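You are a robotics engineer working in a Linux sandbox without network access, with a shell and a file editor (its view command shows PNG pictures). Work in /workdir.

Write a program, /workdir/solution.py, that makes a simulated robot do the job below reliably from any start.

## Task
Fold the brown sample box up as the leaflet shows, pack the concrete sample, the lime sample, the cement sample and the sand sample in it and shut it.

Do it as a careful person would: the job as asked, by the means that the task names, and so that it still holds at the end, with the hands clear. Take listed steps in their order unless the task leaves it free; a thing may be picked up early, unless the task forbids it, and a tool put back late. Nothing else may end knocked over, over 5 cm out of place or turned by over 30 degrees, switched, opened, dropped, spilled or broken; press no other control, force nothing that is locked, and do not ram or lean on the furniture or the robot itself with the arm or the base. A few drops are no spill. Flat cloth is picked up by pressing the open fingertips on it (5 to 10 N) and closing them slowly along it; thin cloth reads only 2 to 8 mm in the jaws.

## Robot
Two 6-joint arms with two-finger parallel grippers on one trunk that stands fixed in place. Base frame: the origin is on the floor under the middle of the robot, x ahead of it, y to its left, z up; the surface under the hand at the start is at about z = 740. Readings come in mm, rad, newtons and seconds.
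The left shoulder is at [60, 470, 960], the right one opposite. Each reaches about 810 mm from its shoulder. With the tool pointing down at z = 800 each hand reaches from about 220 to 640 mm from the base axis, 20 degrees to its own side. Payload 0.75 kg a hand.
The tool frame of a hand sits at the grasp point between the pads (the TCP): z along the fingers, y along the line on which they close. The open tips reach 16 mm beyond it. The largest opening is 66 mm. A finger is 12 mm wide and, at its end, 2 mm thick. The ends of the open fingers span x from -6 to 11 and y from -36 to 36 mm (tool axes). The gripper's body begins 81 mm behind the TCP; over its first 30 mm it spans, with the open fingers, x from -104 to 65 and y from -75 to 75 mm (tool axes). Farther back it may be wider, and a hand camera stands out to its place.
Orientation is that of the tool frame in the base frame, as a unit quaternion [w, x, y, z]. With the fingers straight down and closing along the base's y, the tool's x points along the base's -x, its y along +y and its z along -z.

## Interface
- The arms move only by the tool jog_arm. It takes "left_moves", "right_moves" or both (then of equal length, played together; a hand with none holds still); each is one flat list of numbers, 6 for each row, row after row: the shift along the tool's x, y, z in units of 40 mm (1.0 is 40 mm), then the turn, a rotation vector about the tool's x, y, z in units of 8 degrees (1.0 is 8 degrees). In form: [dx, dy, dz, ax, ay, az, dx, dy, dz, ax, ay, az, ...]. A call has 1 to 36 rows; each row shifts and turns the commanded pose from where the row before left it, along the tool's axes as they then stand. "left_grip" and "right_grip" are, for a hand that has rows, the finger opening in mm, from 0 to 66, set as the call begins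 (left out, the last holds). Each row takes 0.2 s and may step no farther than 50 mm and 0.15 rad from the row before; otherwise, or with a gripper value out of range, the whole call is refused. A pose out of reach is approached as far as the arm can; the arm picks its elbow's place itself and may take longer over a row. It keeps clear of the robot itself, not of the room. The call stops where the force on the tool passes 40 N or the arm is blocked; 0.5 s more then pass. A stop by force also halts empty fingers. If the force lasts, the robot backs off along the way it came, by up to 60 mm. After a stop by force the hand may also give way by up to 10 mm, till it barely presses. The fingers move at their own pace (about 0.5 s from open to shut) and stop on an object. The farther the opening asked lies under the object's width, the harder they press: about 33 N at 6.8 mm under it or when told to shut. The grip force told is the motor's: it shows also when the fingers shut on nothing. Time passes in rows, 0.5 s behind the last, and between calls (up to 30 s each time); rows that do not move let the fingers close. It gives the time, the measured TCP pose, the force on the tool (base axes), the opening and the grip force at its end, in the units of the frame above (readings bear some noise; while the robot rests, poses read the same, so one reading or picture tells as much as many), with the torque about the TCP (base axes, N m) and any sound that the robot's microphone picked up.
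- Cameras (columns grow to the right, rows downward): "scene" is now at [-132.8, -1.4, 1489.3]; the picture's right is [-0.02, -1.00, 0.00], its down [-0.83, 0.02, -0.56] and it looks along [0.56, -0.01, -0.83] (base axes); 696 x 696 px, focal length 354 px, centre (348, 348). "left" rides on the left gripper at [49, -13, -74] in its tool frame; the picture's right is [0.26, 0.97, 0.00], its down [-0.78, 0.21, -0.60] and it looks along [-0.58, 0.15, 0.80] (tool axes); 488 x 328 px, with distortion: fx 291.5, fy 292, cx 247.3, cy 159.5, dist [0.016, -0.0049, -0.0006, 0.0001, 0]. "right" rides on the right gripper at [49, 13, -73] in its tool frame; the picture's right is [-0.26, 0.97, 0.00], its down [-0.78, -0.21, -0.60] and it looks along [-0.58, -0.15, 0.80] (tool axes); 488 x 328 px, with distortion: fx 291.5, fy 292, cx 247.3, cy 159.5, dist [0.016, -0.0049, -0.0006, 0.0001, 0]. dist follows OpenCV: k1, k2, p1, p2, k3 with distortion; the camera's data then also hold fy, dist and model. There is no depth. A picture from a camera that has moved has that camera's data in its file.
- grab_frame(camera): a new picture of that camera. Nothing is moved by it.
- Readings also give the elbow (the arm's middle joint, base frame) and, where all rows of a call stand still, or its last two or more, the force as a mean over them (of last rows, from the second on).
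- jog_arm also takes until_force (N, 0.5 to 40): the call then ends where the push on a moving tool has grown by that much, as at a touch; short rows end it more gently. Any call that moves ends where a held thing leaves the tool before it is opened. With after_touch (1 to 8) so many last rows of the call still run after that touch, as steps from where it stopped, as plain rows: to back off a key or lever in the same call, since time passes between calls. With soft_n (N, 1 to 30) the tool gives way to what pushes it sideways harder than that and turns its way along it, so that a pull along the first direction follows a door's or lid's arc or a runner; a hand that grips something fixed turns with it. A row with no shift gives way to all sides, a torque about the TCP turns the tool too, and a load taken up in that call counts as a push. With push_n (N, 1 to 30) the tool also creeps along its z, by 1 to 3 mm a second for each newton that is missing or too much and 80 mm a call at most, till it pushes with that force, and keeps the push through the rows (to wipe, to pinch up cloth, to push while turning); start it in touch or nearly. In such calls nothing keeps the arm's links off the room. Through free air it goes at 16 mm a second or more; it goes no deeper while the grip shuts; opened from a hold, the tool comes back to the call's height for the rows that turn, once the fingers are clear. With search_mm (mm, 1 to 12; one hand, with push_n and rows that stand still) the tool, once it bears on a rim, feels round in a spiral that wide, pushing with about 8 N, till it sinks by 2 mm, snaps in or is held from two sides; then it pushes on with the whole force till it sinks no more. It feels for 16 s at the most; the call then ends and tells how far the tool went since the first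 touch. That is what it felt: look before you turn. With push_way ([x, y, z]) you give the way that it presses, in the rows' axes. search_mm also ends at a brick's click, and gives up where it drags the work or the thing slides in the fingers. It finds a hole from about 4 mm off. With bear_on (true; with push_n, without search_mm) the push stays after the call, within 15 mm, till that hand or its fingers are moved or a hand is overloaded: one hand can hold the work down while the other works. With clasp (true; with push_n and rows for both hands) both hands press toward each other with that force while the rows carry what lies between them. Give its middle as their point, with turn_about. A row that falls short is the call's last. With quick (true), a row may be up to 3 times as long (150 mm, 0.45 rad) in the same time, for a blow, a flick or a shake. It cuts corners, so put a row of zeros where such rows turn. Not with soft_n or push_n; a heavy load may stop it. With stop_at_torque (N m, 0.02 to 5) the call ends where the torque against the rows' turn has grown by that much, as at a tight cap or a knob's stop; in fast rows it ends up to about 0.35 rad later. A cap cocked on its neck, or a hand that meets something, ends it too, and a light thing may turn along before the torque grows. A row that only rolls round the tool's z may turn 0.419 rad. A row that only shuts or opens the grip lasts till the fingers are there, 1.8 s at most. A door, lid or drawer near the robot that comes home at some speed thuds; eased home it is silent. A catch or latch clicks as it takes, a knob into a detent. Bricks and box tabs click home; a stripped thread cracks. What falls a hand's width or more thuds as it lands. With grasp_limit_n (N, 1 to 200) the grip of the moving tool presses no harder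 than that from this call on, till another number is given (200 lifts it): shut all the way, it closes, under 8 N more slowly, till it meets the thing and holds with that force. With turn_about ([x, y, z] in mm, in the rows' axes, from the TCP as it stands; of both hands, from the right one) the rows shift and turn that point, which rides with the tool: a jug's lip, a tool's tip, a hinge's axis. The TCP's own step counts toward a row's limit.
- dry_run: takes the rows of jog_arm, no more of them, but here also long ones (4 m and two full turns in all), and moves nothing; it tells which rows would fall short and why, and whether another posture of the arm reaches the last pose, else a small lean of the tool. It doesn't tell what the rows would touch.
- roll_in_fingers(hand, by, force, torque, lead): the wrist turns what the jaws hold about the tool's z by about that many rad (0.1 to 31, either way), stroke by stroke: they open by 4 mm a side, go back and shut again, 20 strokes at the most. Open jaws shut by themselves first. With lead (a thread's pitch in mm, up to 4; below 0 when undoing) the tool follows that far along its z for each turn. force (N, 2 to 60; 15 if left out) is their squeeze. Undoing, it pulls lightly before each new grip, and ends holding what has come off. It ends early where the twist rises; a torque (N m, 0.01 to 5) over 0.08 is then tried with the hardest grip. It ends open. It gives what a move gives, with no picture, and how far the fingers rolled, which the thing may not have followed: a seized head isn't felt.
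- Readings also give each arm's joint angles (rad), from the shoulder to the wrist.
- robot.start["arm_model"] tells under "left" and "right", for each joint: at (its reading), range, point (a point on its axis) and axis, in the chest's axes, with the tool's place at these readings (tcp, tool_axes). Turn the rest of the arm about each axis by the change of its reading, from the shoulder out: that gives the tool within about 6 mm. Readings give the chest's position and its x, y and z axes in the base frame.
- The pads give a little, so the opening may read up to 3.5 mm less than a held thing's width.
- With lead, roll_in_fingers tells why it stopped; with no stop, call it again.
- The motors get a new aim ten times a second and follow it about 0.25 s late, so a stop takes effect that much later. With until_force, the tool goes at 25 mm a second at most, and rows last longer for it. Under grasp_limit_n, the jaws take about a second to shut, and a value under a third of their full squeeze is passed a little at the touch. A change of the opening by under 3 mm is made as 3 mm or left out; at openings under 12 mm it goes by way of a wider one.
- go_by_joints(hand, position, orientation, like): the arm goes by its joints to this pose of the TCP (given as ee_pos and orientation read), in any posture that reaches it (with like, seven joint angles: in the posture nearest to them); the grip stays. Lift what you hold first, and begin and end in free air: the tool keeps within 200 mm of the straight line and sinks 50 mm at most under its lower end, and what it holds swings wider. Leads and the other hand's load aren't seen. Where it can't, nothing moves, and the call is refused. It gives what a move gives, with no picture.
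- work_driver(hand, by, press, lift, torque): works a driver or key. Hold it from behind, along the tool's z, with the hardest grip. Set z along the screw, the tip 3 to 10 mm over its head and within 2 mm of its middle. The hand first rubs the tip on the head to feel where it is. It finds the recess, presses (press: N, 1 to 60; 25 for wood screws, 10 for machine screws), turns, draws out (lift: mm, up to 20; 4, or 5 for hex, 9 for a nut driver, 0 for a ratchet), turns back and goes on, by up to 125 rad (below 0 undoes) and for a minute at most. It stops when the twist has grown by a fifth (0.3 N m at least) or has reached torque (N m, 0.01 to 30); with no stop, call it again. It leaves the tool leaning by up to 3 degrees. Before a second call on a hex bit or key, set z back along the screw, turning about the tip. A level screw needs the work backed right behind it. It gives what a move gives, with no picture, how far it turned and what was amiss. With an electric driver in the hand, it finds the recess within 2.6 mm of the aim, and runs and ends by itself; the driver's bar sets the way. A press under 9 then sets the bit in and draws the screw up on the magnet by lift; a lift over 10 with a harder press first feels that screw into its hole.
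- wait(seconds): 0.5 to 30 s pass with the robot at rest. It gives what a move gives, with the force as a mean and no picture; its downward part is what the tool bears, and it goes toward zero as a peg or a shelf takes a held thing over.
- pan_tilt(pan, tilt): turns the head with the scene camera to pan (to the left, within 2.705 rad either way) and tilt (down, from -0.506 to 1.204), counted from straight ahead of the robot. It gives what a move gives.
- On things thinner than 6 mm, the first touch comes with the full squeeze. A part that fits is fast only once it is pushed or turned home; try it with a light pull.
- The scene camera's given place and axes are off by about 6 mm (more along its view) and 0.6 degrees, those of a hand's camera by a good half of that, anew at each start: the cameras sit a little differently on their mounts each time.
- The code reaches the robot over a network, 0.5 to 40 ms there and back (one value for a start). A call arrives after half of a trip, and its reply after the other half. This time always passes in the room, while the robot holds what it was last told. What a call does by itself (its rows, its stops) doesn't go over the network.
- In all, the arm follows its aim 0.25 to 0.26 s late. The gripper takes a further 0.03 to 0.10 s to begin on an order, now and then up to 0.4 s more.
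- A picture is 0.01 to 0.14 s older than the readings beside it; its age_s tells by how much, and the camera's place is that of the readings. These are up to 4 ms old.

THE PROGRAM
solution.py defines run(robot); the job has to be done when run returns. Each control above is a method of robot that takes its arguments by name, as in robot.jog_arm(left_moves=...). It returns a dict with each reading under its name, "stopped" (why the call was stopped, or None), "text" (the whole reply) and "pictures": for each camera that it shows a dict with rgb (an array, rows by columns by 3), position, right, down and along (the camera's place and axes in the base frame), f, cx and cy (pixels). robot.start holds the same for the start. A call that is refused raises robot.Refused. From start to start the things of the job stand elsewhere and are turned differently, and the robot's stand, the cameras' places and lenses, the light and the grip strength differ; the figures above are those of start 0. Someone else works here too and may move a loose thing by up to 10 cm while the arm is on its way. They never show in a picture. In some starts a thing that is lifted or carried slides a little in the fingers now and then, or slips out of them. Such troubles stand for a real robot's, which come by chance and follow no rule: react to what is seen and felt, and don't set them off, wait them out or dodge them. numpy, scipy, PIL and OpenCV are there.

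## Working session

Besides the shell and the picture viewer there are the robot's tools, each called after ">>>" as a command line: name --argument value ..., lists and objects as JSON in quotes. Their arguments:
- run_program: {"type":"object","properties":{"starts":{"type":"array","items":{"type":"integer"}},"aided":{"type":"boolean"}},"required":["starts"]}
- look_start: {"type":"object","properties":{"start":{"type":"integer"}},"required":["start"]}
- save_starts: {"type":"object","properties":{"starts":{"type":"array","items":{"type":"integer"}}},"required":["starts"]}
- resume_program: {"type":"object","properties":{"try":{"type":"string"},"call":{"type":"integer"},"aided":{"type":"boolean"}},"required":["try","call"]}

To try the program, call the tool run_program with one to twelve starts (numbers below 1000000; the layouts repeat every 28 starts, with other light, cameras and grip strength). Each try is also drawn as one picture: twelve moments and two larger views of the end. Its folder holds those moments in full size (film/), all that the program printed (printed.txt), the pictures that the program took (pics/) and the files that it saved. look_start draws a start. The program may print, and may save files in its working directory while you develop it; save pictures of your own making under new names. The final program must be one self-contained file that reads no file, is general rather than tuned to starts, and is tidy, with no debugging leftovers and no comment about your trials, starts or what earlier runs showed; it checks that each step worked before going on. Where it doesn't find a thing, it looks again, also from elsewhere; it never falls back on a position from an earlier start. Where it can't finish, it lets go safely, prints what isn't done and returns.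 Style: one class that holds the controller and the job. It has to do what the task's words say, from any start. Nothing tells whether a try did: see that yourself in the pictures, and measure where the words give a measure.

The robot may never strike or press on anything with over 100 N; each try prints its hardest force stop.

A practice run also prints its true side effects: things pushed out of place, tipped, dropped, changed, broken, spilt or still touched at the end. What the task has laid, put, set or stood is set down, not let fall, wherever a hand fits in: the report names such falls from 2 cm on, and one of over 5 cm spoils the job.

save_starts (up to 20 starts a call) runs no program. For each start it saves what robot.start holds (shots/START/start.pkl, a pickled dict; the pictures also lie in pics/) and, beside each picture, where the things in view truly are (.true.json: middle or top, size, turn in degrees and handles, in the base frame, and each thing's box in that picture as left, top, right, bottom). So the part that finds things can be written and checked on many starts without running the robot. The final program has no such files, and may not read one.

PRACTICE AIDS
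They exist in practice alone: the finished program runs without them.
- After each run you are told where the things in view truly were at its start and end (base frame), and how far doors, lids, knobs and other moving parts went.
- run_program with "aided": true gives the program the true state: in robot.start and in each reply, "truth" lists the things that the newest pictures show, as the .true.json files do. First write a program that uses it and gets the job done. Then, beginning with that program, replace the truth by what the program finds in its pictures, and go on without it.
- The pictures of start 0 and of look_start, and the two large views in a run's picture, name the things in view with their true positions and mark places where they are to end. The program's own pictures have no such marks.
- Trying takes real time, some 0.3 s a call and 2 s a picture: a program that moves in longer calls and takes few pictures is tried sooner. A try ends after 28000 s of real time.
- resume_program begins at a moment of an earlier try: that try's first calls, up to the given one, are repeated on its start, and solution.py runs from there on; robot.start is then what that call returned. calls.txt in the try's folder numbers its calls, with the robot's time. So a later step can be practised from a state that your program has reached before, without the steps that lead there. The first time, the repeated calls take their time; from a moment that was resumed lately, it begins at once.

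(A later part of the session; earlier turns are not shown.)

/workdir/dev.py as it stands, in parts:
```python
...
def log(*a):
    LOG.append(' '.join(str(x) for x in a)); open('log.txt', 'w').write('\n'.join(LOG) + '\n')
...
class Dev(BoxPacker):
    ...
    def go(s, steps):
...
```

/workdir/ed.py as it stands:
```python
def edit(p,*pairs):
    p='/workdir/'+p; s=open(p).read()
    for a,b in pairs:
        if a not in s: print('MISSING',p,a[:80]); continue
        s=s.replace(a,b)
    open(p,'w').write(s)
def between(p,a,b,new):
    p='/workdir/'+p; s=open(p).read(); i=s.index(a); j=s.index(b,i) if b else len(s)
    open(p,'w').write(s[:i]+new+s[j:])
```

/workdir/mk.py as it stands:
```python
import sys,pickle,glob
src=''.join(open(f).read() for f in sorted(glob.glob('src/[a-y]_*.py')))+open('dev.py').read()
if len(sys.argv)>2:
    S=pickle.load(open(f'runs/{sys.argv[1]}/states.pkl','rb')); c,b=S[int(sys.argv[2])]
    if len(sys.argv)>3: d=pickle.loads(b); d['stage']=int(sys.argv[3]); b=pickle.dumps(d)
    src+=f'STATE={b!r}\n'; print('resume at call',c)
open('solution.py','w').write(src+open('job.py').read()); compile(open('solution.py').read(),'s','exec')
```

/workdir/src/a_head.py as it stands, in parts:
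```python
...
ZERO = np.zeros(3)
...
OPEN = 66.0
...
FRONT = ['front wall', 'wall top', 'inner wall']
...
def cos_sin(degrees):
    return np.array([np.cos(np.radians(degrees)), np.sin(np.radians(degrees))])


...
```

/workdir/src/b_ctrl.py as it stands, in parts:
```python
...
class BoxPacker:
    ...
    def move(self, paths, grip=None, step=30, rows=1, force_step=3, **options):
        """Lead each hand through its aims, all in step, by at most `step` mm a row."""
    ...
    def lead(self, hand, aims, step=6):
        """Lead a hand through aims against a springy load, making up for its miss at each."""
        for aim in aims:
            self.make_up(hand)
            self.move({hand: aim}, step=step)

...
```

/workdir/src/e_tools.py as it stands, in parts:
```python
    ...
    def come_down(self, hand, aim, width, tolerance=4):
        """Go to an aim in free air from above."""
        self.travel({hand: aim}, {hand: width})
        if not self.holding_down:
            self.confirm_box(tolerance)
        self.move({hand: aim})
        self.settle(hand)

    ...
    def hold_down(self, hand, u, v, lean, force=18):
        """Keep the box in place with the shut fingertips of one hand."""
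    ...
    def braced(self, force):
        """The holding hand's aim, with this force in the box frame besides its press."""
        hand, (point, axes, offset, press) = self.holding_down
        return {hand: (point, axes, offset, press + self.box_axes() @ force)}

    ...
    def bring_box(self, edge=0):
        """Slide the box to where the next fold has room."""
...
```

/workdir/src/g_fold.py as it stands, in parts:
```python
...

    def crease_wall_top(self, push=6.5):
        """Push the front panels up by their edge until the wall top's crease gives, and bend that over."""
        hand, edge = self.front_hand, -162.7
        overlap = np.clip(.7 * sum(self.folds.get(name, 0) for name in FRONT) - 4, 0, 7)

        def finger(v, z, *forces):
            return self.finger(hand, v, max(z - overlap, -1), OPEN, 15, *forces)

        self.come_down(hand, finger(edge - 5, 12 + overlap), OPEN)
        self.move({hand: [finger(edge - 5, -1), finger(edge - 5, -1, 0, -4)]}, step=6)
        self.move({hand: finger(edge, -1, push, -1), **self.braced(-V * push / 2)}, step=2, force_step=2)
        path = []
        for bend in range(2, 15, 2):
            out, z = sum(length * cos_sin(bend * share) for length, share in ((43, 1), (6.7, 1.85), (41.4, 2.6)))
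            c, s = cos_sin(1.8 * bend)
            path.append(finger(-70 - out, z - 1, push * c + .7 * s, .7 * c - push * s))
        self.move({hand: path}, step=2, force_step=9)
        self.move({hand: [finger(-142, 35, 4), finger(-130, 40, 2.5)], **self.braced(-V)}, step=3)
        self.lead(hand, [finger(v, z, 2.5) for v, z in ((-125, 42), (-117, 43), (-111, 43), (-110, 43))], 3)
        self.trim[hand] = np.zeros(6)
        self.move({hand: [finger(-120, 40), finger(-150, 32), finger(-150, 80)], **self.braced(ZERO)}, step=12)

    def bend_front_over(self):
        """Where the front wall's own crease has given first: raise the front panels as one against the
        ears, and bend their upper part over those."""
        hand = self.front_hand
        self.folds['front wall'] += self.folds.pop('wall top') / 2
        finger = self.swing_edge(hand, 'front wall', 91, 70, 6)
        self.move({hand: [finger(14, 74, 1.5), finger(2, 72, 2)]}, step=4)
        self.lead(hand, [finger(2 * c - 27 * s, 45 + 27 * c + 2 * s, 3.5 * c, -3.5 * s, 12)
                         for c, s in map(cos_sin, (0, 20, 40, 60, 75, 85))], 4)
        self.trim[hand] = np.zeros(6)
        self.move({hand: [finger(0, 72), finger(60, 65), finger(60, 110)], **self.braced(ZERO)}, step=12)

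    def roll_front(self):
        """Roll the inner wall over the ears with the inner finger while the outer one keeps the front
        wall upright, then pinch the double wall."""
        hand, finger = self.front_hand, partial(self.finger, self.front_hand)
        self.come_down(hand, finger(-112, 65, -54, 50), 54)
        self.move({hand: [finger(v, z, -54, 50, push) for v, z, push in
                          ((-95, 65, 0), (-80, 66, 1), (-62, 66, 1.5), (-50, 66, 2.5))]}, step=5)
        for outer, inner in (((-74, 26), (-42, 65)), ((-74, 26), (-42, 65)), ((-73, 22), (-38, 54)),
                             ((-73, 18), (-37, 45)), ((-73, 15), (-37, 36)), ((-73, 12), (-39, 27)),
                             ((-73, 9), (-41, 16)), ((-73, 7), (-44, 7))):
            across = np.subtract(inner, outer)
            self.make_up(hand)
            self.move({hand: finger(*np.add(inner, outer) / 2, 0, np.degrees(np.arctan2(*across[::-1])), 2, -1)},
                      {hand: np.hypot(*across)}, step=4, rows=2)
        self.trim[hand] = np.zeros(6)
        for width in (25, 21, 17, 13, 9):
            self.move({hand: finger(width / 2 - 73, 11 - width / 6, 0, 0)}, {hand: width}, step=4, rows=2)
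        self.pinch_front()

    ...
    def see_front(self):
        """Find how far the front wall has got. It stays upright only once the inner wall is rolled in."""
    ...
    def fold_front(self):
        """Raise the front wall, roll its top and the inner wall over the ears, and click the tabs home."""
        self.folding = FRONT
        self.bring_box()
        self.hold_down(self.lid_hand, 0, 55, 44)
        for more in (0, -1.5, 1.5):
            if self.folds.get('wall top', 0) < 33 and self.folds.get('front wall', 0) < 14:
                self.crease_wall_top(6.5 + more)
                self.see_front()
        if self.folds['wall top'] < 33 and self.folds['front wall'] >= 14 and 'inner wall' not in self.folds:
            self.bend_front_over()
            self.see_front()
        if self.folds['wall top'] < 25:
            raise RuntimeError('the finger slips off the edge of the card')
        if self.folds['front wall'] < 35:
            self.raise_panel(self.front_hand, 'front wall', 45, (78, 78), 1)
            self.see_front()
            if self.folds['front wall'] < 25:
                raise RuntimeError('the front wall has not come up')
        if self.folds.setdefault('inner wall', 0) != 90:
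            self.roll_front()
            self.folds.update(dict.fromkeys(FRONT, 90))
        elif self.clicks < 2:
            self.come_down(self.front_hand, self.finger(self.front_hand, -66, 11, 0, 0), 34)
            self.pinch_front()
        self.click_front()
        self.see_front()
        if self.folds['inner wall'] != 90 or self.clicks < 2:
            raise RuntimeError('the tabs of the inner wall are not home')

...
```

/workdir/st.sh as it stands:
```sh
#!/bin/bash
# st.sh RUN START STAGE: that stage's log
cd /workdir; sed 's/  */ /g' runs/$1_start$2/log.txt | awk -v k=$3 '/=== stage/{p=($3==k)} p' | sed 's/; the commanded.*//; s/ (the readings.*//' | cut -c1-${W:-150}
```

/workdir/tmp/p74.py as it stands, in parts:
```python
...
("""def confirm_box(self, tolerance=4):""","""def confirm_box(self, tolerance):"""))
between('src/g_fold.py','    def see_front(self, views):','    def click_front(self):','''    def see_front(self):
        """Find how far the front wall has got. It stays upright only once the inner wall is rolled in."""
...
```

```bash
cd /workdir && cat > tmp/front.py <<'E'
import sys,re,glob
for d in sys.argv[1:]:
    for f in sorted(glob.glob(f'runs/{d}_start*/log.txt')):
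        L=open(f).read().split('=== stage 5')
        if len(L)<2: continue
        st={'fw':0,'wt':0,'iw':0}; o=[]; last=None; mx=dict(st)
        for l in L[1].split('=== stage 6')[0].split('\n'):
            m=re.match(r'\[\d+\] (\w+)',l); tag=m and m.group(1)
            tag={'lead':last,'swing_edge':'raise_panel'}.get(tag,tag)
            if tag and tag!=last:
                if last in('crease_wall_top','raise_panel','roll_front','pinch_front','click_front','bend_front_over'): o.append(f"{last[:5]} {st['fw']},{st['wt']},{st['iw']}(max {mx['fw']},{mx['wt']},{mx['iw']})")
                last=tag; mx=dict(st)
            for k,v in re.findall(r'\b(fw|wt|iw)=(-?\d+)',l): st[k]=int(v); mx[k]=max(mx[k],int(v))
        print(f[5:-8],' | '.join(o[:6]))
E
python3 tmp/front.py 065 066 070
```

```text
065_start0 creas 0,45,1(max 3,92,15) | raise 40,46,1(max 77,67,3) | roll_ 89,78,103(max 91,98,103) | pinch 90,81,98(max 90,81,103) | click 90,81,98(max 90,81,98)
065_start10 creas 0,50,1(max 0,95,15) | raise 40,50,2(max 76,73,3) | roll_ 89,70,109(max 91,98,109) | pinch 89,80,98(max 90,80,109) | click 89,80,98(max 89,80,98)
065_start13 creas 0,45,1(max 0,88,15) | raise 40,46,1(max 79,70,2) | roll_ 90,70,109(max 91,98,109) | pinch 90,81,98(max 90,81,109) | click 90,81,98(max 90,81,98)
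065_start21 creas 0,48,1(max 0,94,15) | raise 41,48,1(max 79,70,2) | roll_ 89,74,97(max 91,98,97) | pinch 90,80,99(max 90,80,109) | click 90,80,99(max 90,80,99)
065_start5 creas 2,47,1(max 2,94,15) | raise 39,47,1(max 76,65,2) | roll_ 88,74,97(max 91,98,97) | pinch 90,80,99(max 90,80,109) | click 90,80,99(max 90,80,99)
065_start7 creas 0,44,1(max 3,89,14) | raise 40,45,1(max 77,69,2) | roll_ 88,71,103(max 91,98,103) | pinch 90,81,98(max 90,81,110) | click 90,81,98(max 90,81,98)
066_start1 creas 0,48,1(max 0,95,15) | raise 42,48,1(max 82,70,2) | roll_ 90,75,105(max 92,97,105) | pinch 90,81,98(max 90,81,105)
066_start10 creas 1,47,1(max 1,93,15) | raise 43,47,1(max 83,67,2) | roll_ 88,80,86(max 92,98,86) | pinch 90,80,99(max 90,80,110)
066_start2 creas 0,46,6(max 0,93,18) | raise 40,47,6(max 76,70,6) | roll_ 90,70,108(max 91,98,108) | pinch 90,80,99(max 90,80,108)
066_start23 creas 0,47,1(max 1,93,15) | raise 40,47,1(max 77,72,2) | roll_ 89,76,105(max 91,97,105) | pinch 90,81,98(max 90,81,105)
066_start4 creas 0,47,1(max 2,93,15) | raise 39,47,1(max 76,66,2) | roll_ 89,70,104(max 91,98,104) | pinch 89,80,99(max 89,80,109)
070_start11 creas 0,46,1(max 3,91,15) | raise 40,47,1(max 80,69,2) | roll_ 90,70,110(max 91,98,110) | pinch 90,81,98(max 90,81,110)
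070_start12 creas 0,45,4(max 0,89,16) | raise 39,46,4(max 74,68,4) | roll_ 90,72,108(max 91,98,108) | pinch 90,81,98(max 90,81,108)
070_start13 creas 0,45,4(max 0,90,15) | raise 41,45,4(max 80,68,5) | roll_ 89,74,98(max 91,97,98) | pinch 89,80,99(max 89,80,109)
070_start14 creas 1,45,1(max 5,92,15) | raise 38,49,1(max 80,69,3) | roll_ 90,78,102(max 91,97,108) | pinch 90,81,98(max 90,81,102)
070_start3 creas 0,47,1(max 4,94,15) | raise 41,47,1(max 79,66,1) | roll_ 88,72,100(max 91,98,100) | pinch 90,80,99(max 90,80,110)
070_start6 creas 0,46,1(max 10,91,14) | raise 36,47,1(max 76,70,1) | roll_ 90,78,102(max 91,98,108) | pinch 90,81,98(max 90,81,102)
070_start8 creas 1,44,4(max 1,89,15) | raise 20,65,7(max 75,69,7) | roll_ 90,80,101(max 92,98,101) | pinch 90,82,98(max 90,82,101)
070_start9 creas 23,1,1(max 48,12,10) | creas 24,1,1(max 49,6,5)
```

```bash
cd /workdir && for n in 3 6 8 14; do echo "-- $n"; ./st.sh 070 $n 5 | grep -v track | cut -c1-170 | sed -n 4,11p; done; ./st.sh 070 8 5 | cut -c1-170 | sed -n 14,50p
```

```text
-- 3
[654] crease_wall_top l(0,-170,-1)e(0,-2,0)F(6,-5,11) box(402,57,-179.0,t0) 
[656] crease_wall_top l(1,-161,0)e(1,2,1)F(5,-17,8) r(0,57,4)e(-1,2,1)w0F(0,5,25) 
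[661] crease_wall_top l(0,-148,35)e(0,3,-2)F(0,-12,-1) iw=15 wt=25 fw=4 
[663] crease_wall_top l(-1,-134,43)e(-1,-4,3)F(9,-16,15) r(0,58,4)e(-1,2,1)w0F(1,2,27) box(403,56,-179.0,t0) wt=52 fw=-0 
[664] lead l(-1,-116,48)e(-1,9,6)F(5,-7,14) wt=74 
[665] lead l(-1,-107,48)e(-1,10,5)F(4,-4,16) iw=13 wt=87 
[666] lead l(-1,-106,48)e(-1,5,5)F(5,-4,17) iw=11 wt=90 
[667] lead l(-1,-104,47)e(-1,6,4)w63F(-4,5,24) wt=94 
-- 6
[659] crease_wall_top l(-1,-168,-1)e(-1,0,0)F(1,0,9) 
[660] crease_wall_top l(2,-160,-1)e(2,3,0)F(6,-17,8) r(-4,57,2)e(-4,3,-1)w0F(-1,3,23) box(405,55,179.0,t0) 
[665] crease_wall_top l(1,-149,36)e(1,2,0)F(0,-11,-2) iw=14 wt=16 fw=10 
[667] crease_wall_top l(-1,-132,43)e(-1,-2,3)F(9,-12,10) r(-4,58,1)e(-4,4,-1)w0F(1,1,23) wt=53 fw=-0 
[668] lead l(0,-120,47)e(0,5,5)F(7,-8,12) box(405,54,179.0,t0) wt=68 
[669] lead l(-1,-109,47)e(-1,8,4)F(6,-6,14) wt=84 
[670] lead l(0,-104,47)e(0,7,4)F(5,-4,14) iw=13 wt=90 
[671] lead l(-1,-104,46)e(-1,6,3)F(-3,4,23) wt=91 
-- 8
[666] crease_wall_top l(0,-166,1)e(0,1,2)F(5,-4,13) 
[667] crease_wall_top l(-1,-161,2)e(-1,1,3)F(7,-20,10) r(-2,55,4)e(-2,0,1)w0F(0,7,28) 
[672] crease_wall_top l(-1,-140,42)e(-1,11,5)F(0,-8,2) box(405,62,-179.0,t0) iw=15 wt=44 
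[674] crease_wall_top l(-1,-124,48)e(-1,6,8)F(6,-9,12) r(-2,56,3)e(-2,1,0)w0F(3,1,26) box(405,61,-179.0,t0) wt=65 
[675] lead l(-1,-118,49)e(-1,7,7)F(7,-9,19) wt=72 
[676] lead l(-2,-108,49)e(-2,9,6)F(3,-3,19) wt=85 
[677] lead l(-1,-105,49)e(-1,6,6)F(4,-1,21) wt=89 
[678] lead l(2,-122,25)e(2,-12,-18)F(2,-4,2) iw=6 wt=68 
-- 14
[684] crease_wall_top r(0,-168,2)e(0,0,3)F(-3,-1,12) 
[686] crease_wall_top r(1,-164,2)e(1,-1,3)F(-8,-18,9) l(3,54,3)e(3,-1,0)w0F(0,7,26) 
[690] crease_wall_top r(1,-141,43)e(1,10,6)F(0,-8,1) box(409,-66,2.0,t0) iw=15 wt=46 
[693] crease_wall_top r(1,-127,49)e(1,3,9)F(-9,-10,12) l(2,54,3)e(3,-1,0)w0F(-2,2,25) iw=13 wt=66 
[694] lead r(1,-118,50)e(1,7,8)F(-6,-7,18) wt=77 
[695] lead r(1,-106,49)e(1,11,6)F(-3,-3,18) wt=92 
[696] lead r(-2,-118,32)e(-2,-7,-11)F(-1,-3,3) iw=5 wt=84 
[696] lead r(-2,-116,35)e(-2,-6,-8)F(3,-2,-3) fw=5 wt=82 
[678] lead l(2,-122,25)e(2,-12,-18)F(2,-4,2) iw=6 wt=68 
[680] crease_wall_top l(1,-149,77)e(1,1,-3) r(-1,57,3)e(-2,1,0)w0F(1,-1,26) iw=4 wt=44 fw=1 
track ['scene'] 1.01 [ 406.3 61.7 -178.6] front wall=3 wall top=43 
track ['scene'] 0.92 [ 405.6 61.5 -178.4] front wall=37 wall top=3 
track ['scene'] 1.00 [ 405.9 61.7 -178.5] front wall=8 wall top=40 
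[686] swing_edge l(-5,-129,2)e(-5,-7,3)F(6,-8,13) wt=52 iw=5 
[688] swing_edge l(-2,-116,1)e(-2,0,2)F(4,-19,9) r(-2,55,3)e(-2,1,0)w0F(2,7,28) fw=3 wt=65 
[691] swing_edge l(-3,-106,26)e(-3,-3,-2)F(0,-13,-1) iw=4 wt=48 fw=38 
[694] raise_panel l(2,-156,17)e(2,1,-3) r(-2,55,3)e(-3,2,1)w0F(3,2,28) wt=44 fw=22 
track ['left', 'scene'] 0.98 [ 407.3 59.6 -178.9] 
track ['left', 'scene'] 1.02 [ 407.2 61.6 -178.7] front wall=24 
[708] swing_edge l(-3,-118,4)e(-3,0,0) 
[710] swing_edge l(-1,-109,4)e(-1,1,0)F(4,-7,2) r(0,55,3)e(-2,1,1)w0F(4,6,28) wt=45 
[714] swing_edge l(-1,-84,27)e(-1,4,0)F(2,-8,-2) wt=44 fw=68 
[715] lead l(1,-80,27)e(1,0,-5)F(-8,2,-6) fw=75 FE-=86 FE+=86 
[715] lead l(2,-80,30)e(2,0,-2)F(-8,2,-8) 
[719] raise_panel l(2,-111,86)e(2,0,-4) r(0,55,3)e(-2,1,0)w0F(3,1,28) box(405,61,-178.0,t0) fw=39 FE-=85 FE+=85 
track ['scene'] 1.01 [ 406.4 61.3 -178.4] front wall=39 wall top=45 
track ['scene'] 0.99 [ 406.4 61.2 -178.4] front wall=32 wall top=53 
track ['scene'] 0.99 [ 406.4 61.1 -178.4] front wall=61 wall top=10 
come_down iw=7 wt=68 fw=22 
settle wt=69 fw=18 
settle wt=65 fw=20 
[729] roll_front l(-2,-47,68)e(-2,3,2)w54F(5,-6,5) wt=69 fw=73 
[730] roll_front l(-2,-62,45)e(-2,-4,-1)w51F(4,-8,6) wt=68 fw=79 FE-=90 FE+=88 
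[731] roll_front l(-2,-60,44)e(-2,-2,-1)w51F(3,-8,6) wt=65 fw=82 FE-=92 FE+=91 
[732] roll_front l(-2,-55,40)e(-2,0,2)w48F(-1,-3,-1) wt=64 iw=9 fw=92 FE-=104 FE+=103 S+=83 S-=83 
[733] roll_front l(-3,-54,36)e(-3,1,5)w46F(3,-9,9) wt=62 iw=25 S-=84 
[735] roll_front l(-5,-56,29)e(-5,-1,4)w40F(-2,-4,7) box(406,61,-179.0,t0) wt=75 iw=34 fw=90 FE-=94 FE+=96 S+=88 S-=87 
[737] roll_front l(2,-56,19)e(2,0,-1)w36F(1,-6,7) wt=95 FE+=90 FE-=90 S+=90 S-=90 
[739] roll_front l(1,-57,13)e(1,0,1)w32F(5,-6,6) box(407,60,-179.0,t0) iw=45 wt=98 
[741] roll_front l(0,-58,8)e(0,1,1)w28F(4,-9,7) iw=56 
[743] roll_front l(1,-60,9)e(1,1,2)w25 iw=68 fw=88 wt=90 
[744] roll_front l(1,-61,8)e(1,1,1)w22 iw=72 
[746] roll_front l(1,-63,8)e(1,1,0)w19 iw=85 wt=81 S+=88 
[747] roll_front l(1,-65,8)e(1,1,-1)w14 iw=98 wt=73 
[750] roll_front l(1,-68,8)e(1,1,-2)w10 fw=90 iw=101 wt=80 
```

```bash
cd /workdir && python3 - <<'E'
s=open('src/g_fold.py').read(); i=s.index('    def crease_wall_top'); j=s.index('    def bend_front_over')
open('tmp/old_crease.txt','w').write(s[i:j])
E
cat > tmp/p75.py <<'E'
from ed import *
between('src/g_fold.py','    def crease_wall_top','    def roll_front','''    def front_edge(self):
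        """The place (v, z) of the inner wall's edge."""
        angles = np.cumsum([self.folds.get(name, 0) for name in FRONT])
        out, z = cos_sin(angles) @ (43, 6.7, 41.4)
        return -71.6 - out, z

    def crease_wall_top(self, push):
        """Push the front panels up by their edge until the wall top's crease gives, and bend that over."""
        hand, (edge, height) = self.front_hand, self.front_edge()
        overlap = np.clip(height - 4, 0, 7)
        height *= overlap > 0

        def finger(v, z, push=0., lift=0., tilt=None):
            z = max(z - overlap, -1)
            return self.finger(hand, v, z, OPEN, np.interp(z, (0, 28), (15, -6)) if tilt is None else tilt, push, lift)

        down = -1 if height < 8 else 0
        self.come_down(hand, finger(edge - 5, height + 12), OPEN)
        self.move({hand: [finger(edge - 5, height - 1), finger(edge - 5, height - 1, 0, 4 * down)]}, step=6)
        self.move({hand: finger(edge, height - 1, push, down), **self.braced(-V * push / 2)}, step=2, force_step=2)
        path = []
        for bend in np.linspace(height / 2.8 + 2, max(height / 2.8 + 4, 14), 7):
            out, z = cos_sin(bend * np.array([1, 1.85, 2.6])) @ (43, 6.7, 41.4)
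            c, s = cos_sin(1.8 * bend)
            path.append(finger(-70 - out, z - 1, push * c + .7 * s, .7 * c - push * s))
        self.move({hand: path}, step=2, force_step=9)
        self.move({hand: [finger(-142, 35, 4, 0, 0), finger(-130, 40, 2.5, 0, 8)], **self.braced(-V)}, step=3)
        self.lead(hand, [finger(v, z, 2.5, 0, 15) for v, z in ((-125, 42), (-117, 43), (-111, 43), (-110, 43))], 3)
        self.trim[hand] = np.zeros(6)
        self.move({hand: [finger(v, z, tilt=15) for v, z in ((-120, 40), (-155, 32), (-155, 80))], **self.braced(ZERO)}, step=12)

''')
edit('src/g_fold.py',
("""            if self.folds.get('wall top', 0) < 33 and self.folds.get('front wall', 0) < 14:
""","""            if self.folds.get('wall top', 0) < 38 and 'inner wall' not in self.folds:
"""),
("""        if self.folds['wall top'] < 33 and self.folds['front wall'] >= 14 and 'inner wall' not in self.folds:
            self.bend_front_over()
            self.see_front()
        if self.folds['wall top'] < 25:""","""        if self.folds['wall top'] < 35 and 'inner wall' not in self.folds:"""),
("finger(-112, 65, -54, 50), 54)","finger(min(self.front_edge()[0] - 14, -112), 65, -54, 50), 54)"))
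E
PYTHONPATH=. python3 tmp/p75.py
cat > job.py <<'E'
def run(robot):
    s=Dev(robot); s.split=('crease_wall_top',); s.tries=1
    def f():
        s.folding=FRONT; s.bring_box(); s.hold_down(s.lid_hand,0,55,44); s.crease_wall_top(6.5); s.see_front()
    s.go([None]*5+[f])
E
python3 mk.py 070_start9 5
```

```text
resume at call 357
```

>>> resume_program --try "070_start9" --call 357 --aided true

```text
start 9: the program ran to its end; ended at 760 s after 38 calls; force stops 0; side effects: parcel is still touched; picture: runs/072_start9/film.png
truly, at the start (base frame, mm): brown sample box middle [432.0, 173.0, 741.0], turned -8.0 degrees; concrete sample middle [396.0, -290.0, 754.0], turned 147.0 degrees; brown sample box inside top [432.0, 175.0, 743.0], turned -8.0 degrees; lime sample middle [327.0, 555.0, 756.0], turned -99.0 degrees; cement sample middle [358.0, -118.0, 756.0], turned 172.0 degrees; sand sample middle [332.0, 440.0, 756.0], turned -50.0 degrees; brown sample box inner wall middle [413.0, 32.0, 741.0], turned to 0.0 degrees (shut 90.0, open 0.0); brown sample box wall top middle [416.0, 56.0, 741.0], turned to -0.0 degrees (shut 90.0, open 0.0); brown sample box lid middle [455.0, 353.0, 741.0], turned to 0.0 degrees (shut 90.0, open 0.0); brown sample box front wall middle [419.0, 81.0, 741.0], turned to -0.0 degrees (shut 90.0, open 0.0); brown sample box left front ear middle [307.0, 93.0, 741.0], turned to -0.0 degrees (shut 90.0, open 0.0); brown sample box left lid wing middle [353.0, 369.0, 741.0], turned to 0.0 degrees (shut 90.0, open 0.0); brown sample box lid flap middle [466.0, 436.0, 741.0], turned to 0.0 degrees (shut 90.0, open 0.0); brown sample box back wall middle [444.0, 265.0, 741.0], turned to -0.0 degrees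 (shut 90.0, open 0.0); brown sample box left back ear middle [332.0, 280.0, 741.0], turned to 0.0 degrees (shut 90.0, open 0.0); brown sample box right lid wing middle [558.0, 342.0, 741.0], turned to 0.0 degrees (shut 90.0, open 0.0)
truly, at the end (base frame, mm): brown sample box middle [410.0, -63.0, 741.0], turned 0.0 degrees; concrete sample middle [299.0, -352.0, 754.0], turned -151.0 degrees; brown sample box inside top [410.0, -61.0, 743.0], turned 0.0 degrees; lime sample middle [327.0, 555.0, 756.0], turned -99.0 degrees; cement sample middle [499.0, -360.0, 756.0], turned 135.0 degrees; brown sample box back wall middle [409.0, 31.0, 741.0], turned to 0.2 degrees (shut 90.0, open 0.0); brown sample box right back ear middle [480.0, 5.0, 766.0], turned to 91.4 degrees (shut 90.0, open 0.0); brown sample box left back ear middle [339.0, 4.0, 766.0], turned to 92.5 degrees (shut 90.0, open 0.0); brown sample box right side middle [505.0, -62.0, 763.0], turned to 81.1 degrees (shut 90.0, open 0.0); brown sample box left side middle [315.0, -63.0, 763.0], turned to 80.6 degrees (shut 90.0, open 0.0); brown sample box lid middle [409.0, 119.0, 742.0], turned to -0.1 degrees (shut 90.0, open 0.0); brown sample box inner wall middle [411.0, -197.0, 763.0], turned to 3.8 degrees (shut 90.0, open 0.0); brown sample box left front ear middle [342.0, -134.0, 767.0], turned to 84.9 degrees (shut 90.0, open 0.0); brown sample box right front ear middle [479.0, -134.0, 767.0], turned to 82.5 degrees (shut 90.0, open 0.0); brown sample box front wall middle [410.0, -156.0, 742.0], turned to 1.1 degrees (shut 90.0, open 0.0); brown sample box right lid wing middle [512.0, 122.0, 742.0], turned to 0.4 degrees (shut 90.0, open 0.0)
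truly, parts that move: brown sample box inner wall turns from 90 (shut) to 0 (open) degrees: 0 at the start, 0 to 15.3 on the way, 3.8 at the end; brown sample box wall top turns from 90 (shut) to 0 (open) degrees: -0 at the start, -0 to 86.8 on the way, 42 at the end; brown sample box lid turns from 90 (shut) to 0 (open) degrees: 0 at the start, -0.1 to 0 on the way, -0.1 at the end; brown sample box front wall turns from 90 (shut) to 0 (open) degrees: -0 at the start, -0.3 to 6.9 on the way, 1.1 at the end; brown sample box left front ear turns from 90 (shut) to 0 (open) degrees: -0 at the start, -0 to 84.9 on the way, 84.9 at the end; brown sample box left lid wing turns from 90 (shut) to 0 (open) degrees: 0 at the start, 0 to 0.2 on the way, 0.2 at the end; brown sample box lid flap turns from 90 (shut) to 0 (open) degrees: 0 at the start, 0 to 0.2 on the way, 0.2 at the end; brown sample box back wall turns from 90 (shut) to 0 (open) degrees: -0 at the start, -0 to 0.2 on the way, 0.2 at the end
```

```bash
cd /workdir && cut -c1-170 runs/072_start9/log.txt
```

```text
=== stage 5 after call 357
[714] lift_off r(-1,-50,26)e(-3,1,-2)w0 box(408,-63,0.0,t0) 
track ['scene'] 0.99 [407.6 -62.5   0.2]  
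track ['scene'] 1.00 [407.6 -62.5   0.2]  
[728] bear_down l(2,54,6)e(2,-1,3)w0F(-3,1,30) box(409,-64,0.0,t0) 
track ['scene'] 0.99 [408.2 -63.2   0.1]  
[736] crease_wall_top r(-1,-168,0)e(-1,0,1) 
[736] crease_wall_top r(-1,-168,0)e(-1,0,1)F(2,2,0) 
[738] crease_wall_top r(-5,-159,1)e(-5,4,2)F(-7,-18,5) l(1,55,5)e(2,-1,2)w0F(-1,6,26) 
[739] crease_wall_top r(-5,-159,4)e(-5,2,-1)F(-8,-18,3) box(409,-63,0.0,t0) fw=3 
[740] crease_wall_top r(-4,-158,10)e(-4,2,0)F(-8,-19,2) iw=2 wt=3 fw=4 
[741] crease_wall_top r(-3,-157,15)e(-3,2,-1)F(-7,-18,4) box(410,-63,0.0,t0) iw=6 wt=6 
[742] crease_wall_top r(-3,-156,20)e(-3,2,-2)F(-7,-17,4) iw=9 wt=9 fw=5 
[743] crease_wall_top r(-3,-155,24)e(-3,1,-3)F(-6,-17,4) iw=11 wt=11 
[744] crease_wall_top r(-3,-151,30)e(-3,2,-2)F(-6,-18,4) iw=14 wt=15 fw=6 
[746] crease_wall_top r(-3,-148,35)e(-3,3,-2)F(2,-11,0) wt=20 
[747] crease_wall_top r(-3,-138,40)e(-3,4,5)F(2,-6,7) l(2,55,6)e(3,-1,3)w0F(-3,4,28) iw=15 wt=44 fw=-0 
[748] crease_wall_top r(-3,-123,46)e(-3,7,6)F(2,-1,7) l(2,55,6)e(3,0,3)w0F(-4,4,29) wt=63 
[749] lead r(-3,-122,47)e(-3,3,5)F(0,-2,10) wt=66 
[750] lead r(-3,-104,47)e(-3,13,4)F(-8,-3,16) wt=87 
[752] lead r(2,-121,33)e(2,-10,-10)F(-5,-5,3) iw=7 wt=68 fw=2 
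[752] lead r(2,-115,37)e(2,-5,-6)F(2,-2,-5) wt=71 fw=7 
[753] crease_wall_top r(0,-120,37)e(0,0,-3) l(2,55,6)e(3,0,3)w0F(-2,2,30) wt=64 
[754] crease_wall_top r(-3,-152,29)e(-3,3,-3) l(2,56,6)e(3,0,3)w0F(-1,1,28) iw=4 wt=42 fw=1 
[756] crease_wall_top r(-2,-153,78)e(-2,2,-2) l(2,56,6)e(3,0,3)w0F(-2,1,28) 
track ['right', 'scene'] 0.99 [410.  -61.2   0.4] front wall=3 wall top=39 
track ['right', 'scene'] 0.98 [409.7 -60.5   0.3] front wall=7 wall top=30 
track ['right', 'scene'] 0.99 [410.  -60.9   0.4] front wall=4 wall top=37 
=== stage 6 after call 395
```

```bash
cd /workdir && cat > tmp/p76.py <<'E'
from ed import *
edit('src/g_fold.py',("('wall top', 0) < 38 and","('wall top', 0) < 35 and"),("['wall top'] < 35 and 'inner","['wall top'] < 28 and 'inner"),
("(-111, 43), (-110, 43))], 3)","(-111, 43), (-110, 43), (-109, 43))], 3)"))
E
PYTHONPATH=. python3 tmp/p76.py
{ echo "class Old(Dev):"; sed 's/def crease_wall_top/def old_crease/' tmp/old_crease.txt; cat <<'E'
def run(robot):
    s=Old(robot); s.split=('crease_wall_top',); s.tries=1
    def f():
        s.folding=FRONT; s.bring_box(); s.hold_down(s.lid_hand,0,55,44); s.old_crease(6.5); s.see_front(); s.crease_wall_top(6.5); s.see_front(); s.split=(); s.crease_wall_top(6.5); s.see_front(); s.fold_front()
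    s.go([None]*5+[f])
E
} > job.py
python3 mk.py 070_start9 5
```

```text
resume at call 357
```

>>> resume_program --try "070_start9" --call 357 --aided true

```text
start 9: the program ran to its end; ended at 938 s after 164 calls; force stops 0; side effects: none; picture: runs/073_start9/film.png
truly, at the start (base frame, mm): brown sample box middle [432.0, 173.0, 741.0], turned -8.0 degrees; concrete sample middle [396.0, -290.0, 754.0], turned 147.0 degrees; brown sample box inside top [432.0, 175.0, 743.0], turned -8.0 degrees; lime sample middle [327.0, 555.0, 756.0], turned -99.0 degrees; cement sample middle [358.0, -118.0, 756.0], turned 172.0 degrees; sand sample middle [332.0, 440.0, 756.0], turned -50.0 degrees; brown sample box inner wall middle [413.0, 32.0, 741.0], turned to 0.0 degrees (shut 90.0, open 0.0); brown sample box wall top middle [416.0, 56.0, 741.0], turned to -0.0 degrees (shut 90.0, open 0.0); brown sample box lid middle [455.0, 353.0, 741.0], turned to 0.0 degrees (shut 90.0, open 0.0); brown sample box front wall middle [419.0, 81.0, 741.0], turned to -0.0 degrees (shut 90.0, open 0.0); brown sample box left front ear middle [307.0, 93.0, 741.0], turned to -0.0 degrees (shut 90.0, open 0.0); brown sample box left lid wing middle [353.0, 369.0, 741.0], turned to 0.0 degrees (shut 90.0, open 0.0); brown sample box lid flap middle [466.0, 436.0, 741.0], turned to 0.0 degrees (shut 90.0, open 0.0); brown sample box back wall middle [444.0, 265.0, 741.0], turned to -0.0 degrees (shut 90.0, open 0.0); brown sample box left back ear middle [332.0, 280.0, 741.0], turned to 0.0 degrees (shut 90.0, open 0.0); brown sample box right lid wing middle [558.0, 342.0, 741.0], turned to 0.0 degrees (shut 90.0, open 0.0)
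truly, at the end (base frame, mm): brown sample box middle [423.0, -48.0, 741.0], turned 5.0 degrees; concrete sample middle [299.0, -352.0, 754.0], turned -151.0 degrees; brown sample box inside top [422.0, -47.0, 743.0], turned 5.0 degrees; lime sample middle [327.0, 555.0, 756.0], turned -99.0 degrees; cement sample middle [538.0, -353.0, 756.0], turned 135.0 degrees; sand sample middle [580.0, 498.0, 756.0], turned -19.0 degrees; brown sample box lid flap middle [399.0, 215.0, 742.0], turned to 0.2 degrees (shut 90.0, open 0.0); brown sample box inner wall middle [435.0, -183.0, 772.0], turned to 1.3 degrees (shut 90.0, open 0.0); brown sample box wall top middle [433.0, -162.0, 761.0], turned to 1.3 degrees (shut 90.0, open 0.0); brown sample box left front ear middle [361.0, -125.0, 767.0], turned to 84.7 degrees (shut 90.0, open 0.0); brown sample box front wall middle [431.0, -139.0, 751.0], turned to 24.7 degrees (shut 90.0, open 0.0); brown sample box left lid wing middle [304.0, 126.0, 742.0], turned to 0.2 degrees (shut 90.0, open 0.0)
truly, parts that move: brown sample box inner wall turns from 90 (shut) to 0 (open) degrees: 0 at the start, 0 to 10.2 on the way, 1.3 at the end; brown sample box wall top turns from 90 (shut) to 0 (open) degrees: -0 at the start, -0 to 11.5 on the way, 1.3 at the end; brown sample box lid turns from 90 (shut) to 0 (open) degrees: 0 at the start, -0.3 to 0 on the way, -0 at the end; brown sample box front wall turns from 90 (shut) to 0 (open) degrees: -0 at the start, -0 to 48.5 on the way, 24.7 at the end; brown sample box left front ear turns from 90 (shut) to 0 (open) degrees: -0 at the start, -0 to 84.9 on the way, 84.7 at the end; brown sample box left lid wing turns from 90 (shut) to 0 (open) degrees: 0 at the start, 0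 to 0.2 on the way, 0.2 at the end; brown sample box lid flap turns from 90 (shut) to 0 (open) degrees: 0 at the start, 0 to 0.2 on the way, 0.2 at the end; brown sample box back wall turns from 90 (shut) to 0 (open) degrees: -0 at the start, -0 to 0.3 on the way, 0 at the end
```

```bash
cd /workdir && cut -c1-150 runs/073_start9/log.txt | sed -n '12,200p' | grep -v "pinch_front\|click_front"
```

```text
[747] lead r(1,-119,44)e(1,-2,1)F(-5,-6,2) fw=41 
[748] lead r(1,-111,43)e(1,0,0)F(-5,-7,1) iw=7 wt=8 fw=46 
[748] lead r(1,-110,43)e(1,0,0)F(-4,-6,1) 
[750] old_crease r(-1,-148,79)e(-1,2,-1) l(2,56,5)e(2,0,2)w0F(-3,1,29) iw=1 wt=1 fw=20 
track ['right', 'scene'] 0.98 [409.1 -63.    0.2] front wall=19 wall top=1 
track ['right', 'scene'] 0.99 [409.3 -62.9   0.2] front wall=14 wall top=11 
track ['right', 'scene'] 0.99 [409.2 -63.1   0.2] front wall=18 wall top=4 
[763] crease_wall_top r(-2,-162,19)e(-2,1,-3) 
[764] crease_wall_top r(-2,-161,20)e(-2,1,-2) 
[765] crease_wall_top r(-4,-152,22)e(-4,5,-1)F(-7,-21,8) l(0,55,5)e(2,-1,2)w0F(0,6,27) 
[766] crease_wall_top r(-3,-152,24)e(-3,0,-3)F(-8,-21,7) box(409,-63,0.0,t0) fw=22 
[767] crease_wall_top r(-3,-152,25)e(-3,1,-3)F(-9,-21,7) 
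[768] crease_wall_top r(-3,-151,26)e(-3,1,-3)F(-9,-22,9) box(410,-63,0.0,t0) fw=24 
[768] crease_wall_top r(-3,-150,27)e(-3,1,-3)F(-6,-20,8) 
[769] crease_wall_top r(-3,-150,27)e(-3,0,-4)F(-5,-20,6) 
[770] crease_wall_top r(-3,-150,28)e(-3,0,-3)F(-6,-18,6) fw=25 
[771] crease_wall_top r(-2,-150,28)e(-2,0,-4)F(0,-16,6) 
[772] crease_wall_top r(0,-150,25)e(0,-8,-3)F(3,-11,4) l(2,57,5)e(3,1,2)w0F(-5,8,32) box(410,-62,0.0,t0) fw=23 
[773] crease_wall_top r(3,-138,32)e(3,-8,-1)F(2,-7,3) l(3,57,6)e(5,2,3)w0F(-5,8,32) box(412,-61,1.0,t0) iw=4 wt=5 fw=29 
[774] lead r(-8,-110,34)e(-8,15,-1)F(7,3,-3) wt=6 iw=6 fw=46 
[775] lead r(-3,-112,38)e(-3,5,2)F(-6,-6,0) 
[776] lead r(1,-112,37)e(1,-1,1)F(-5,-6,0) 
[777] lead r(1,-111,36)e(1,-1,0)F(-5,-6,2) 
[778] lead r(1,-110,36)e(1,-1,0)F(-5,-6,1) fw=47 
[779] crease_wall_top r(-2,-119,29)e(-2,1,-4) l(3,57,6)e(5,2,3)w0F(-3,3,30) wt=5 fw=40 
[780] crease_wall_top r(-3,-151,23)e(-3,4,-2) l(3,57,6)e(5,2,3)w0F(0,-1,28) box(413,-61,1.0,t0) iw=1 wt=1 fw=23 
[781] crease_wall_top r(-2,-152,71)e(-2,3,-2) l(4,57,6)e(5,2,3)w0F(-1,0,28) 
track ['right', 'scene'] 0.98 [412.3 -60.6   1.2] front wall=23 wall top=0 
track ['right', 'scene'] 0.98 [412.5 -60.6   1.3] front wall=14 wall top=18 
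track ['right', 'scene'] 0.98 [412.4 -60.6   1.3] front wall=18 wall top=10 
[794] crease_wall_top r(0,-160,27)e(0,0,0) 
[795] crease_wall_top r(-5,-152,27)e(-5,4,-1)F(-9,-21,8) l(2,55,6)e(5,2,3)w0F(-3,9,29) 
[798] crease_wall_top r(-3,-148,33)e(-3,-1,-3)F(-3,-17,7) box(413,-60,1.0,t0) fw=28 
[800] crease_wall_top r(4,-137,33)e(4,-7,0)F(2,-7,3) l(3,58,5)e(6,5,2)w0F(-6,10,34) box(416,-58,3.0,t0) iw=3 wt=4 fw=31 
[801] lead r(-5,-113,34)e(-5,12,-1)F(7,4,-4) wt=6 iw=5 fw=44 
[802] lead r(-6,-112,35)e(-6,5,-1)F(-6,-5,1) fw=45 
[803] lead r(0,-109,38)e(0,2,2)F(-5,-6,2) fw=48 
[804] lead r(1,-108,38)e(1,2,2)F(-6,-7,1) 
[805] lead r(1,-107,36)e(1,2,0)F(1,-2,3) 
[807] crease_wall_top r(-3,-153,72)e(-3,2,-1) l(3,58,5)e(7,5,2)w0F(-4,5,32) iw=1 wt=1 fw=24 
track ['right', 'scene'] 0.97 [416.1 -57.9   2.9] front wall=23 wall top=1 box(416,-59,3.0,t0) 
track ['right', 'scene'] 0.99 [416.3 -57.9   3. ] front wall=15 wall top=19 
track ['right', 'scene'] 0.98 [416.3 -57.9   3. ] front wall=18 wall top=11 
[814] lift_off l(1,58,18)e(0,3,-10)w0 box(418,-59,3.0,t0) fw=23 
track ['scene'] 0.98 [417.3 -58.3   3. ]  
[824] carry r(34,-312,97)e(-4,3,-2) 
[826] carry r(64,-296,53)e(-2,6,-1) 
[829] carry r(65,-304,18)e(-1,-2,-1) 
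[831] carry r(65,-303,17)e(-1,-1,-2)w45 
[833] carry r(66,-302,59)e(0,0,-3)w45 
[834] carry r(98,-290,61)e(-4,7,-2)w45 
[836] carry r(104,-298,32)e(1,0,-1)w45 
[839] carry r(104,-298,18)e(1,0,-1)w45F(2,0,3) 
[840] carry r(104,-299,18)e(1,-1,-1)w55F(-2,0,1) 
[842] carry r(104,-299,78)e(2,-1,-2)w55 
track ['scene'] 0.98 [417.4 -58.4   3. ]  
track ['scene'] 1.00 [417.3 -58.3   3. ]  
[855] bear_down l(4,55,5)e(4,0,3)w0F(0,-3,25) 
track ['scene'] 0.98 [417.2 -58.2   3. ]  
[862] crease_wall_top r(1,-159,29)e(1,0,0) 
[864] crease_wall_top r(-1,-151,31)e(-1,3,2)F(-7,-21,10) l(4,55,6)e(4,0,3)w0F(-1,6,24) fw=25 
[866] crease_wall_top r(-1,-147,37)e(-1,-1,0)F(-4,-18,8) box(418,-58,3.0,t0) fw=29 
[868] crease_wall_top r(4,-133,35)e(4,-3,2)F(6,2,-3) l(5,57,5)e(5,2,2)w0F(-5,6,30) box(419,-56,4.0,t0) iw=5 wt=6 fw=33 
[869] lead r(-7,-112,33)e(-7,13,-2)F(8,4,-4) iw=4 fw=45 
[870] lead r(-2,-113,36)e(-2,4,0)F(-6,-6,1) fw=46 
[871] lead r(-1,-111,37)e(-1,0,1)F(-4,-5,3) box(420,-56,4.0,t0) fw=47 
[872] lead r(1,-110,38)e(1,0,2)F(-5,-6,3) 
[873] lead r(3,-109,37)e(3,0,1)F(-2,-4,2) fw=48 
[875] crease_wall_top r(-3,-152,71)e(-3,3,-2) l(6,57,5)e(6,2,2)w0F(-4,4,26) iw=1 wt=1 fw=25 
travel box(420,-57,4.0,t0) 
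track ['right', 'scene'] 0.98 [419.6 -55.8   3.9] front wall=24 wall top=0 
track ['right', 'scene'] 0.97 [419.8 -55.7   4. ] front wall=15 wall top=19 
track ['right', 'scene'] 0.97 [419.8 -55.7   4. ] front wall=19 wall top=11 
[888] crease_wall_top r(0,-161,31)e(0,-1,1) 
[889] crease_wall_top r(-3,-151,32)e(-3,4,3)F(-9,-17,8) l(4,54,5)e(6,2,3)w0F(-5,10,26) 
[892] crease_wall_top r(-3,-145,39)e(-3,1,1)F(-2,-11,7) wt=3 fw=32 
[894] crease_wall_top r(-3,-123,34)e(-3,7,1)F(8,3,-3) l(5,56,5)e(7,3,2)w0F(-2,6,28) box(421,-55,4.0,t0) wt=5 iw=4 fw=42 
[895] lead r(-6,-120,33)e(-6,5,-2)F(6,3,-3) 
[896] lead r(0,-116,39)e(0,1,3)F(-5,-5,1) box(421,-56,4.0,t0) fw=46 
[897] lead r(1,-111,38)e(1,0,2)F(-6,-7,2) fw=48 
[898] lead r(2,-110,36)e(2,0,0)F(1,-3,2) wt=6 
[898] lead r(2,-110,35)e(2,-1,-1)F(1,-1,1) box(422,-56,4.0,t0) 
[900] crease_wall_top r(-2,-152,71)e(-2,3,-2) l(5,55,5)e(6,2,2)w0F(0,0,25) iw=1 wt=1 fw=25 
track ['right', 'scene'] 0.98 [421.3 -54.8   4.5] front wall=24 wall top=0 
track ['right', 'scene'] 0.96 [421.5 -54.6   4.6] front wall=15 wall top=19 
track ['right', 'scene'] 0.98 [421.5 -54.7   4.6] front wall=19 wall top=11 
[913] crease_wall_top r(0,-159,29)e(0,0,-1) 
[915] crease_wall_top r(-1,-150,30)e(-1,5,0)F(-8,-24,11) l(4,55,5)e(7,3,2)w0F(-2,9,26) fw=26 
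[917] crease_wall_top r(-1,-146,35)e(-1,0,-3)F(-3,-20,9) box(422,-55,4.0,t0) fw=30 
[920] crease_wall_top r(-2,-120,31)e(-2,10,-2)F(7,3,-3) l(4,56,5)e(7,4,2)w0F(-3,7,28) box(423,-54,5.0,t0) wt=5 iw=4 fw=44 
[920] lead r(-6,-119,33)e(-6,6,-2)F(7,4,-4) 
[922] lead r(0,-116,38)e(0,1,2)F(-6,-5,1) fw=45 
[922] lead r(2,-112,37)e(2,-1,1)F(-6,-6,1) fw=47 
[923] lead r(2,-111,37)e(2,-1,1)F(-5,-7,1) 
[924] lead r(1,-109,36)e(1,0,0)F(-2,-5,3) wt=6 fw=48 
[926] crease_wall_top r(-1,-152,70)e(-1,3,-3) l(5,56,5)e(8,4,2)w0F(-3,2,26) iw=1 wt=1 fw=25 
track ['right', 'scene'] 0.99 [422.3 -53.4   5. ] front wall=27 wall top=-2 
track ['right', 'scene'] 0.96 [423.  -53.3   5.3] front wall=16 wall top=19 
track ['right', 'scene'] 0.98 [422.9 -53.4   5.2] front wall=20 wall top=10 
TROUBLE fold_front < f RuntimeError('the finger slips off the edge of the card')
[932] let_go l(4,53,10)e(0,-1,-2)w0 box(423,-52,5.0,t0) 
[934] let_go l(6,85,121)e(2,4,-9)w0 box(423,-48,5.0,t0) 
GAVE UP the finger slips off the edge of the card
```

```bash
cd /workdir && cat > tmp/p77.py <<'E'
from ed import *
between('src/g_fold.py','    def crease_wall_top','    def roll_front','''    def crease_wall_top(self, push):
        """Lift the front panels by their edge while pushing them towards the box, so that they buckle
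        at the wall top's crease, and bend that over."""
        hand, (edge, height) = self.front_hand, self.front_edge()
        overlap, length = np.clip(height - 4, 0, 7), np.hypot(edge + 71.6, height)
        first = np.degrees(np.arcsin(height / length)) * (overlap > 0)
        last = first + np.interp(self.folds.get('wall top', 0), (5, 25), (25, 5))

        def finger(v, z, slope, *forces):
            return self.finger(hand, v, max(z - overlap - 1, -1), OPEN, 15 - .88 * slope, *forces)

        def on_edge(slope, shorter, lift):
            c, s = cos_sin(slope)
            return finger(-71.6 - c * (length - shorter), s * (length - shorter), slope, push * c + lift * s, lift * c - push * s)

        down, height = (0, height) if overlap else (-1, 0)
        self.come_down(hand, finger(edge - 5, height + 13, first), OPEN)
        self.move({hand: [finger(edge - 5, height, first), finger(edge - 5, height, first, 0, 4 * down)]}, step=6)
        self.move({hand: on_edge(first, 0, down), **self.braced(-V * push / 2)}, step=2, force_step=2)
        self.move({hand: [on_edge(first + (last - first) * t, 1.5 + 2 * t * t, .7) for t in np.arange(1, 8) / 7]},
                  step=2, force_step=9)
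        self.move({hand: [finger(-142, 36, .75 * last, 4), finger(-130, 41, .4 * last, 2.5)], **self.braced(-V)}, step=3)
        self.lead(hand, [finger(v, z, 0, 2.5) for v, z in ((-125, 43), (-117, 44), (-111, 44), (-110, 44), (-109, 44))], 3)
        self.trim[hand] = np.zeros(6)
        self.move({hand: [finger(v, z, 0) for v, z in ((-120, 41), (-158, 33), (-158, 80))], **self.braced(ZERO)}, step=12)

''')
E
PYTHONPATH=. python3 tmp/p77.py; sed -i 's/; s.fold_front()$//' job.py; python3 mk.py 070_start9 5
```

```text
resume at call 357
```

>>> resume_program --try "070_start9" --call 357 --aided true

```text
start 9: the program ran to its end; ended at 818 s after 74 calls; force stops 0; side effects: parcel is still touched; picture: runs/074_start9/film.png
truly, at the start (base frame, mm): brown sample box middle [432.0, 173.0, 741.0], turned -8.0 degrees; concrete sample middle [396.0, -290.0, 754.0], turned 147.0 degrees; brown sample box inside top [432.0, 175.0, 743.0], turned -8.0 degrees; lime sample middle [327.0, 555.0, 756.0], turned -99.0 degrees; cement sample middle [358.0, -118.0, 756.0], turned 172.0 degrees; sand sample middle [332.0, 440.0, 756.0], turned -50.0 degrees; brown sample box inner wall middle [413.0, 32.0, 741.0], turned to 0.0 degrees (shut 90.0, open 0.0); brown sample box wall top middle [416.0, 56.0, 741.0], turned to -0.0 degrees (shut 90.0, open 0.0); brown sample box lid middle [455.0, 353.0, 741.0], turned to 0.0 degrees (shut 90.0, open 0.0); brown sample box front wall middle [419.0, 81.0, 741.0], turned to -0.0 degrees (shut 90.0, open 0.0); brown sample box left front ear middle [307.0, 93.0, 741.0], turned to -0.0 degrees (shut 90.0, open 0.0); brown sample box left lid wing middle [353.0, 369.0, 741.0], turned to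 0.0 degrees (shut 90.0, open 0.0); brown sample box lid flap middle [466.0, 436.0, 741.0], turned to 0.0 degrees (shut 90.0, open 0.0); brown sample box back wall middle [444.0, 265.0, 741.0], turned to -0.0 degrees (shut 90.0, open 0.0); brown sample box left back ear middle [332.0, 280.0, 741.0], turned to 0.0 degrees (shut 90.0, open 0.0); brown sample box right lid wing middle [558.0, 342.0, 741.0], turned to 0.0 degrees (shut 90.0, open 0.0)
truly, at the end (base frame, mm): brown sample box middle [409.0, -63.0, 741.0], turned 0.0 degrees; concrete sample middle [299.0, -352.0, 754.0], turned -151.0 degrees; brown sample box inside top [409.0, -61.0, 743.0], turned 0.0 degrees; lime sample middle [327.0, 555.0, 756.0], turned -99.0 degrees; cement sample middle [499.0, -360.0, 756.0], turned 135.0 degrees; brown sample box back wall middle [409.0, 31.0, 741.0], turned to 0.2 degrees (shut 90.0, open 0.0); brown sample box right back ear middle [480.0, 5.0, 766.0], turned to 91.3 degrees (shut 90.0, open 0.0); brown sample box left back ear middle [338.0, 5.0, 766.0], turned to 92.4 degrees (shut 90.0, open 0.0); brown sample box right side middle [504.0, -62.0, 763.0], turned to 81.1 degrees (shut 90.0, open 0.0); brown sample box left side middle [314.0, -63.0, 763.0], turned to 80.6 degrees (shut 90.0, open 0.0); brown sample box lid middle [409.0, 119.0, 742.0], turned to -0.2 degrees (shut 90.0, open 0.0); brown sample box inner wall middle [409.0, -192.0, 781.0], turned to 2.2 degrees (shut 90.0, open 0.0); brown sample box right front ear middle [478.0, -134.0, 767.0], turned to 82.4 degrees (shut 90.0, open 0.0); brown sample box left front ear middle [341.0, -133.0, 767.0], turned to 84.8 degrees (shut 90.0, open 0.0); brown sample box wall top middle [409.0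, -175.0, 764.0], turned to 16.0 degrees (shut 90.0, open 0.0); brown sample box front wall middle [409.0, -153.0, 752.0], turned to 27.7 degrees (shut 90.0, open 0.0)
truly, parts that move: brown sample box inner wall turns from 90 (shut) to 0 (open) degrees: 0 at the start, 0 to 15 on the way, 2.2 at the end; brown sample box wall top turns from 90 (shut) to 0 (open) degrees: -0 at the start, -0 to 30.7 on the way, 16 at the end; brown sample box lid turns from 90 (shut) to 0 (open) degrees: 0 at the start, -0.2 to 0 on the way, -0.2 at the end; brown sample box front wall turns from 90 (shut) to 0 (open) degrees: -0 at the start, -0 to 57 on the way, 27.7 at the end; brown sample box left front ear turns from 90 (shut) to 0 (open) degrees: -0 at the start, -0 to 84.9 on the way, 84.8 at the end; brown sample box left lid wing turns from 90 (shut) to 0 (open) degrees: 0 at the start, 0 to 0.2 on the way, 0.2 at the end; brown sample box lid flap turns from 90 (shut) to 0 (open) degrees: 0 at the start, 0 to 0.2 on the way, 0.2 at the end; brown sample box back wall turns from 90 (shut) to 0 (open) degrees: -0 at the start, -0 to 0.2 on the way, 0.2 at the end
```

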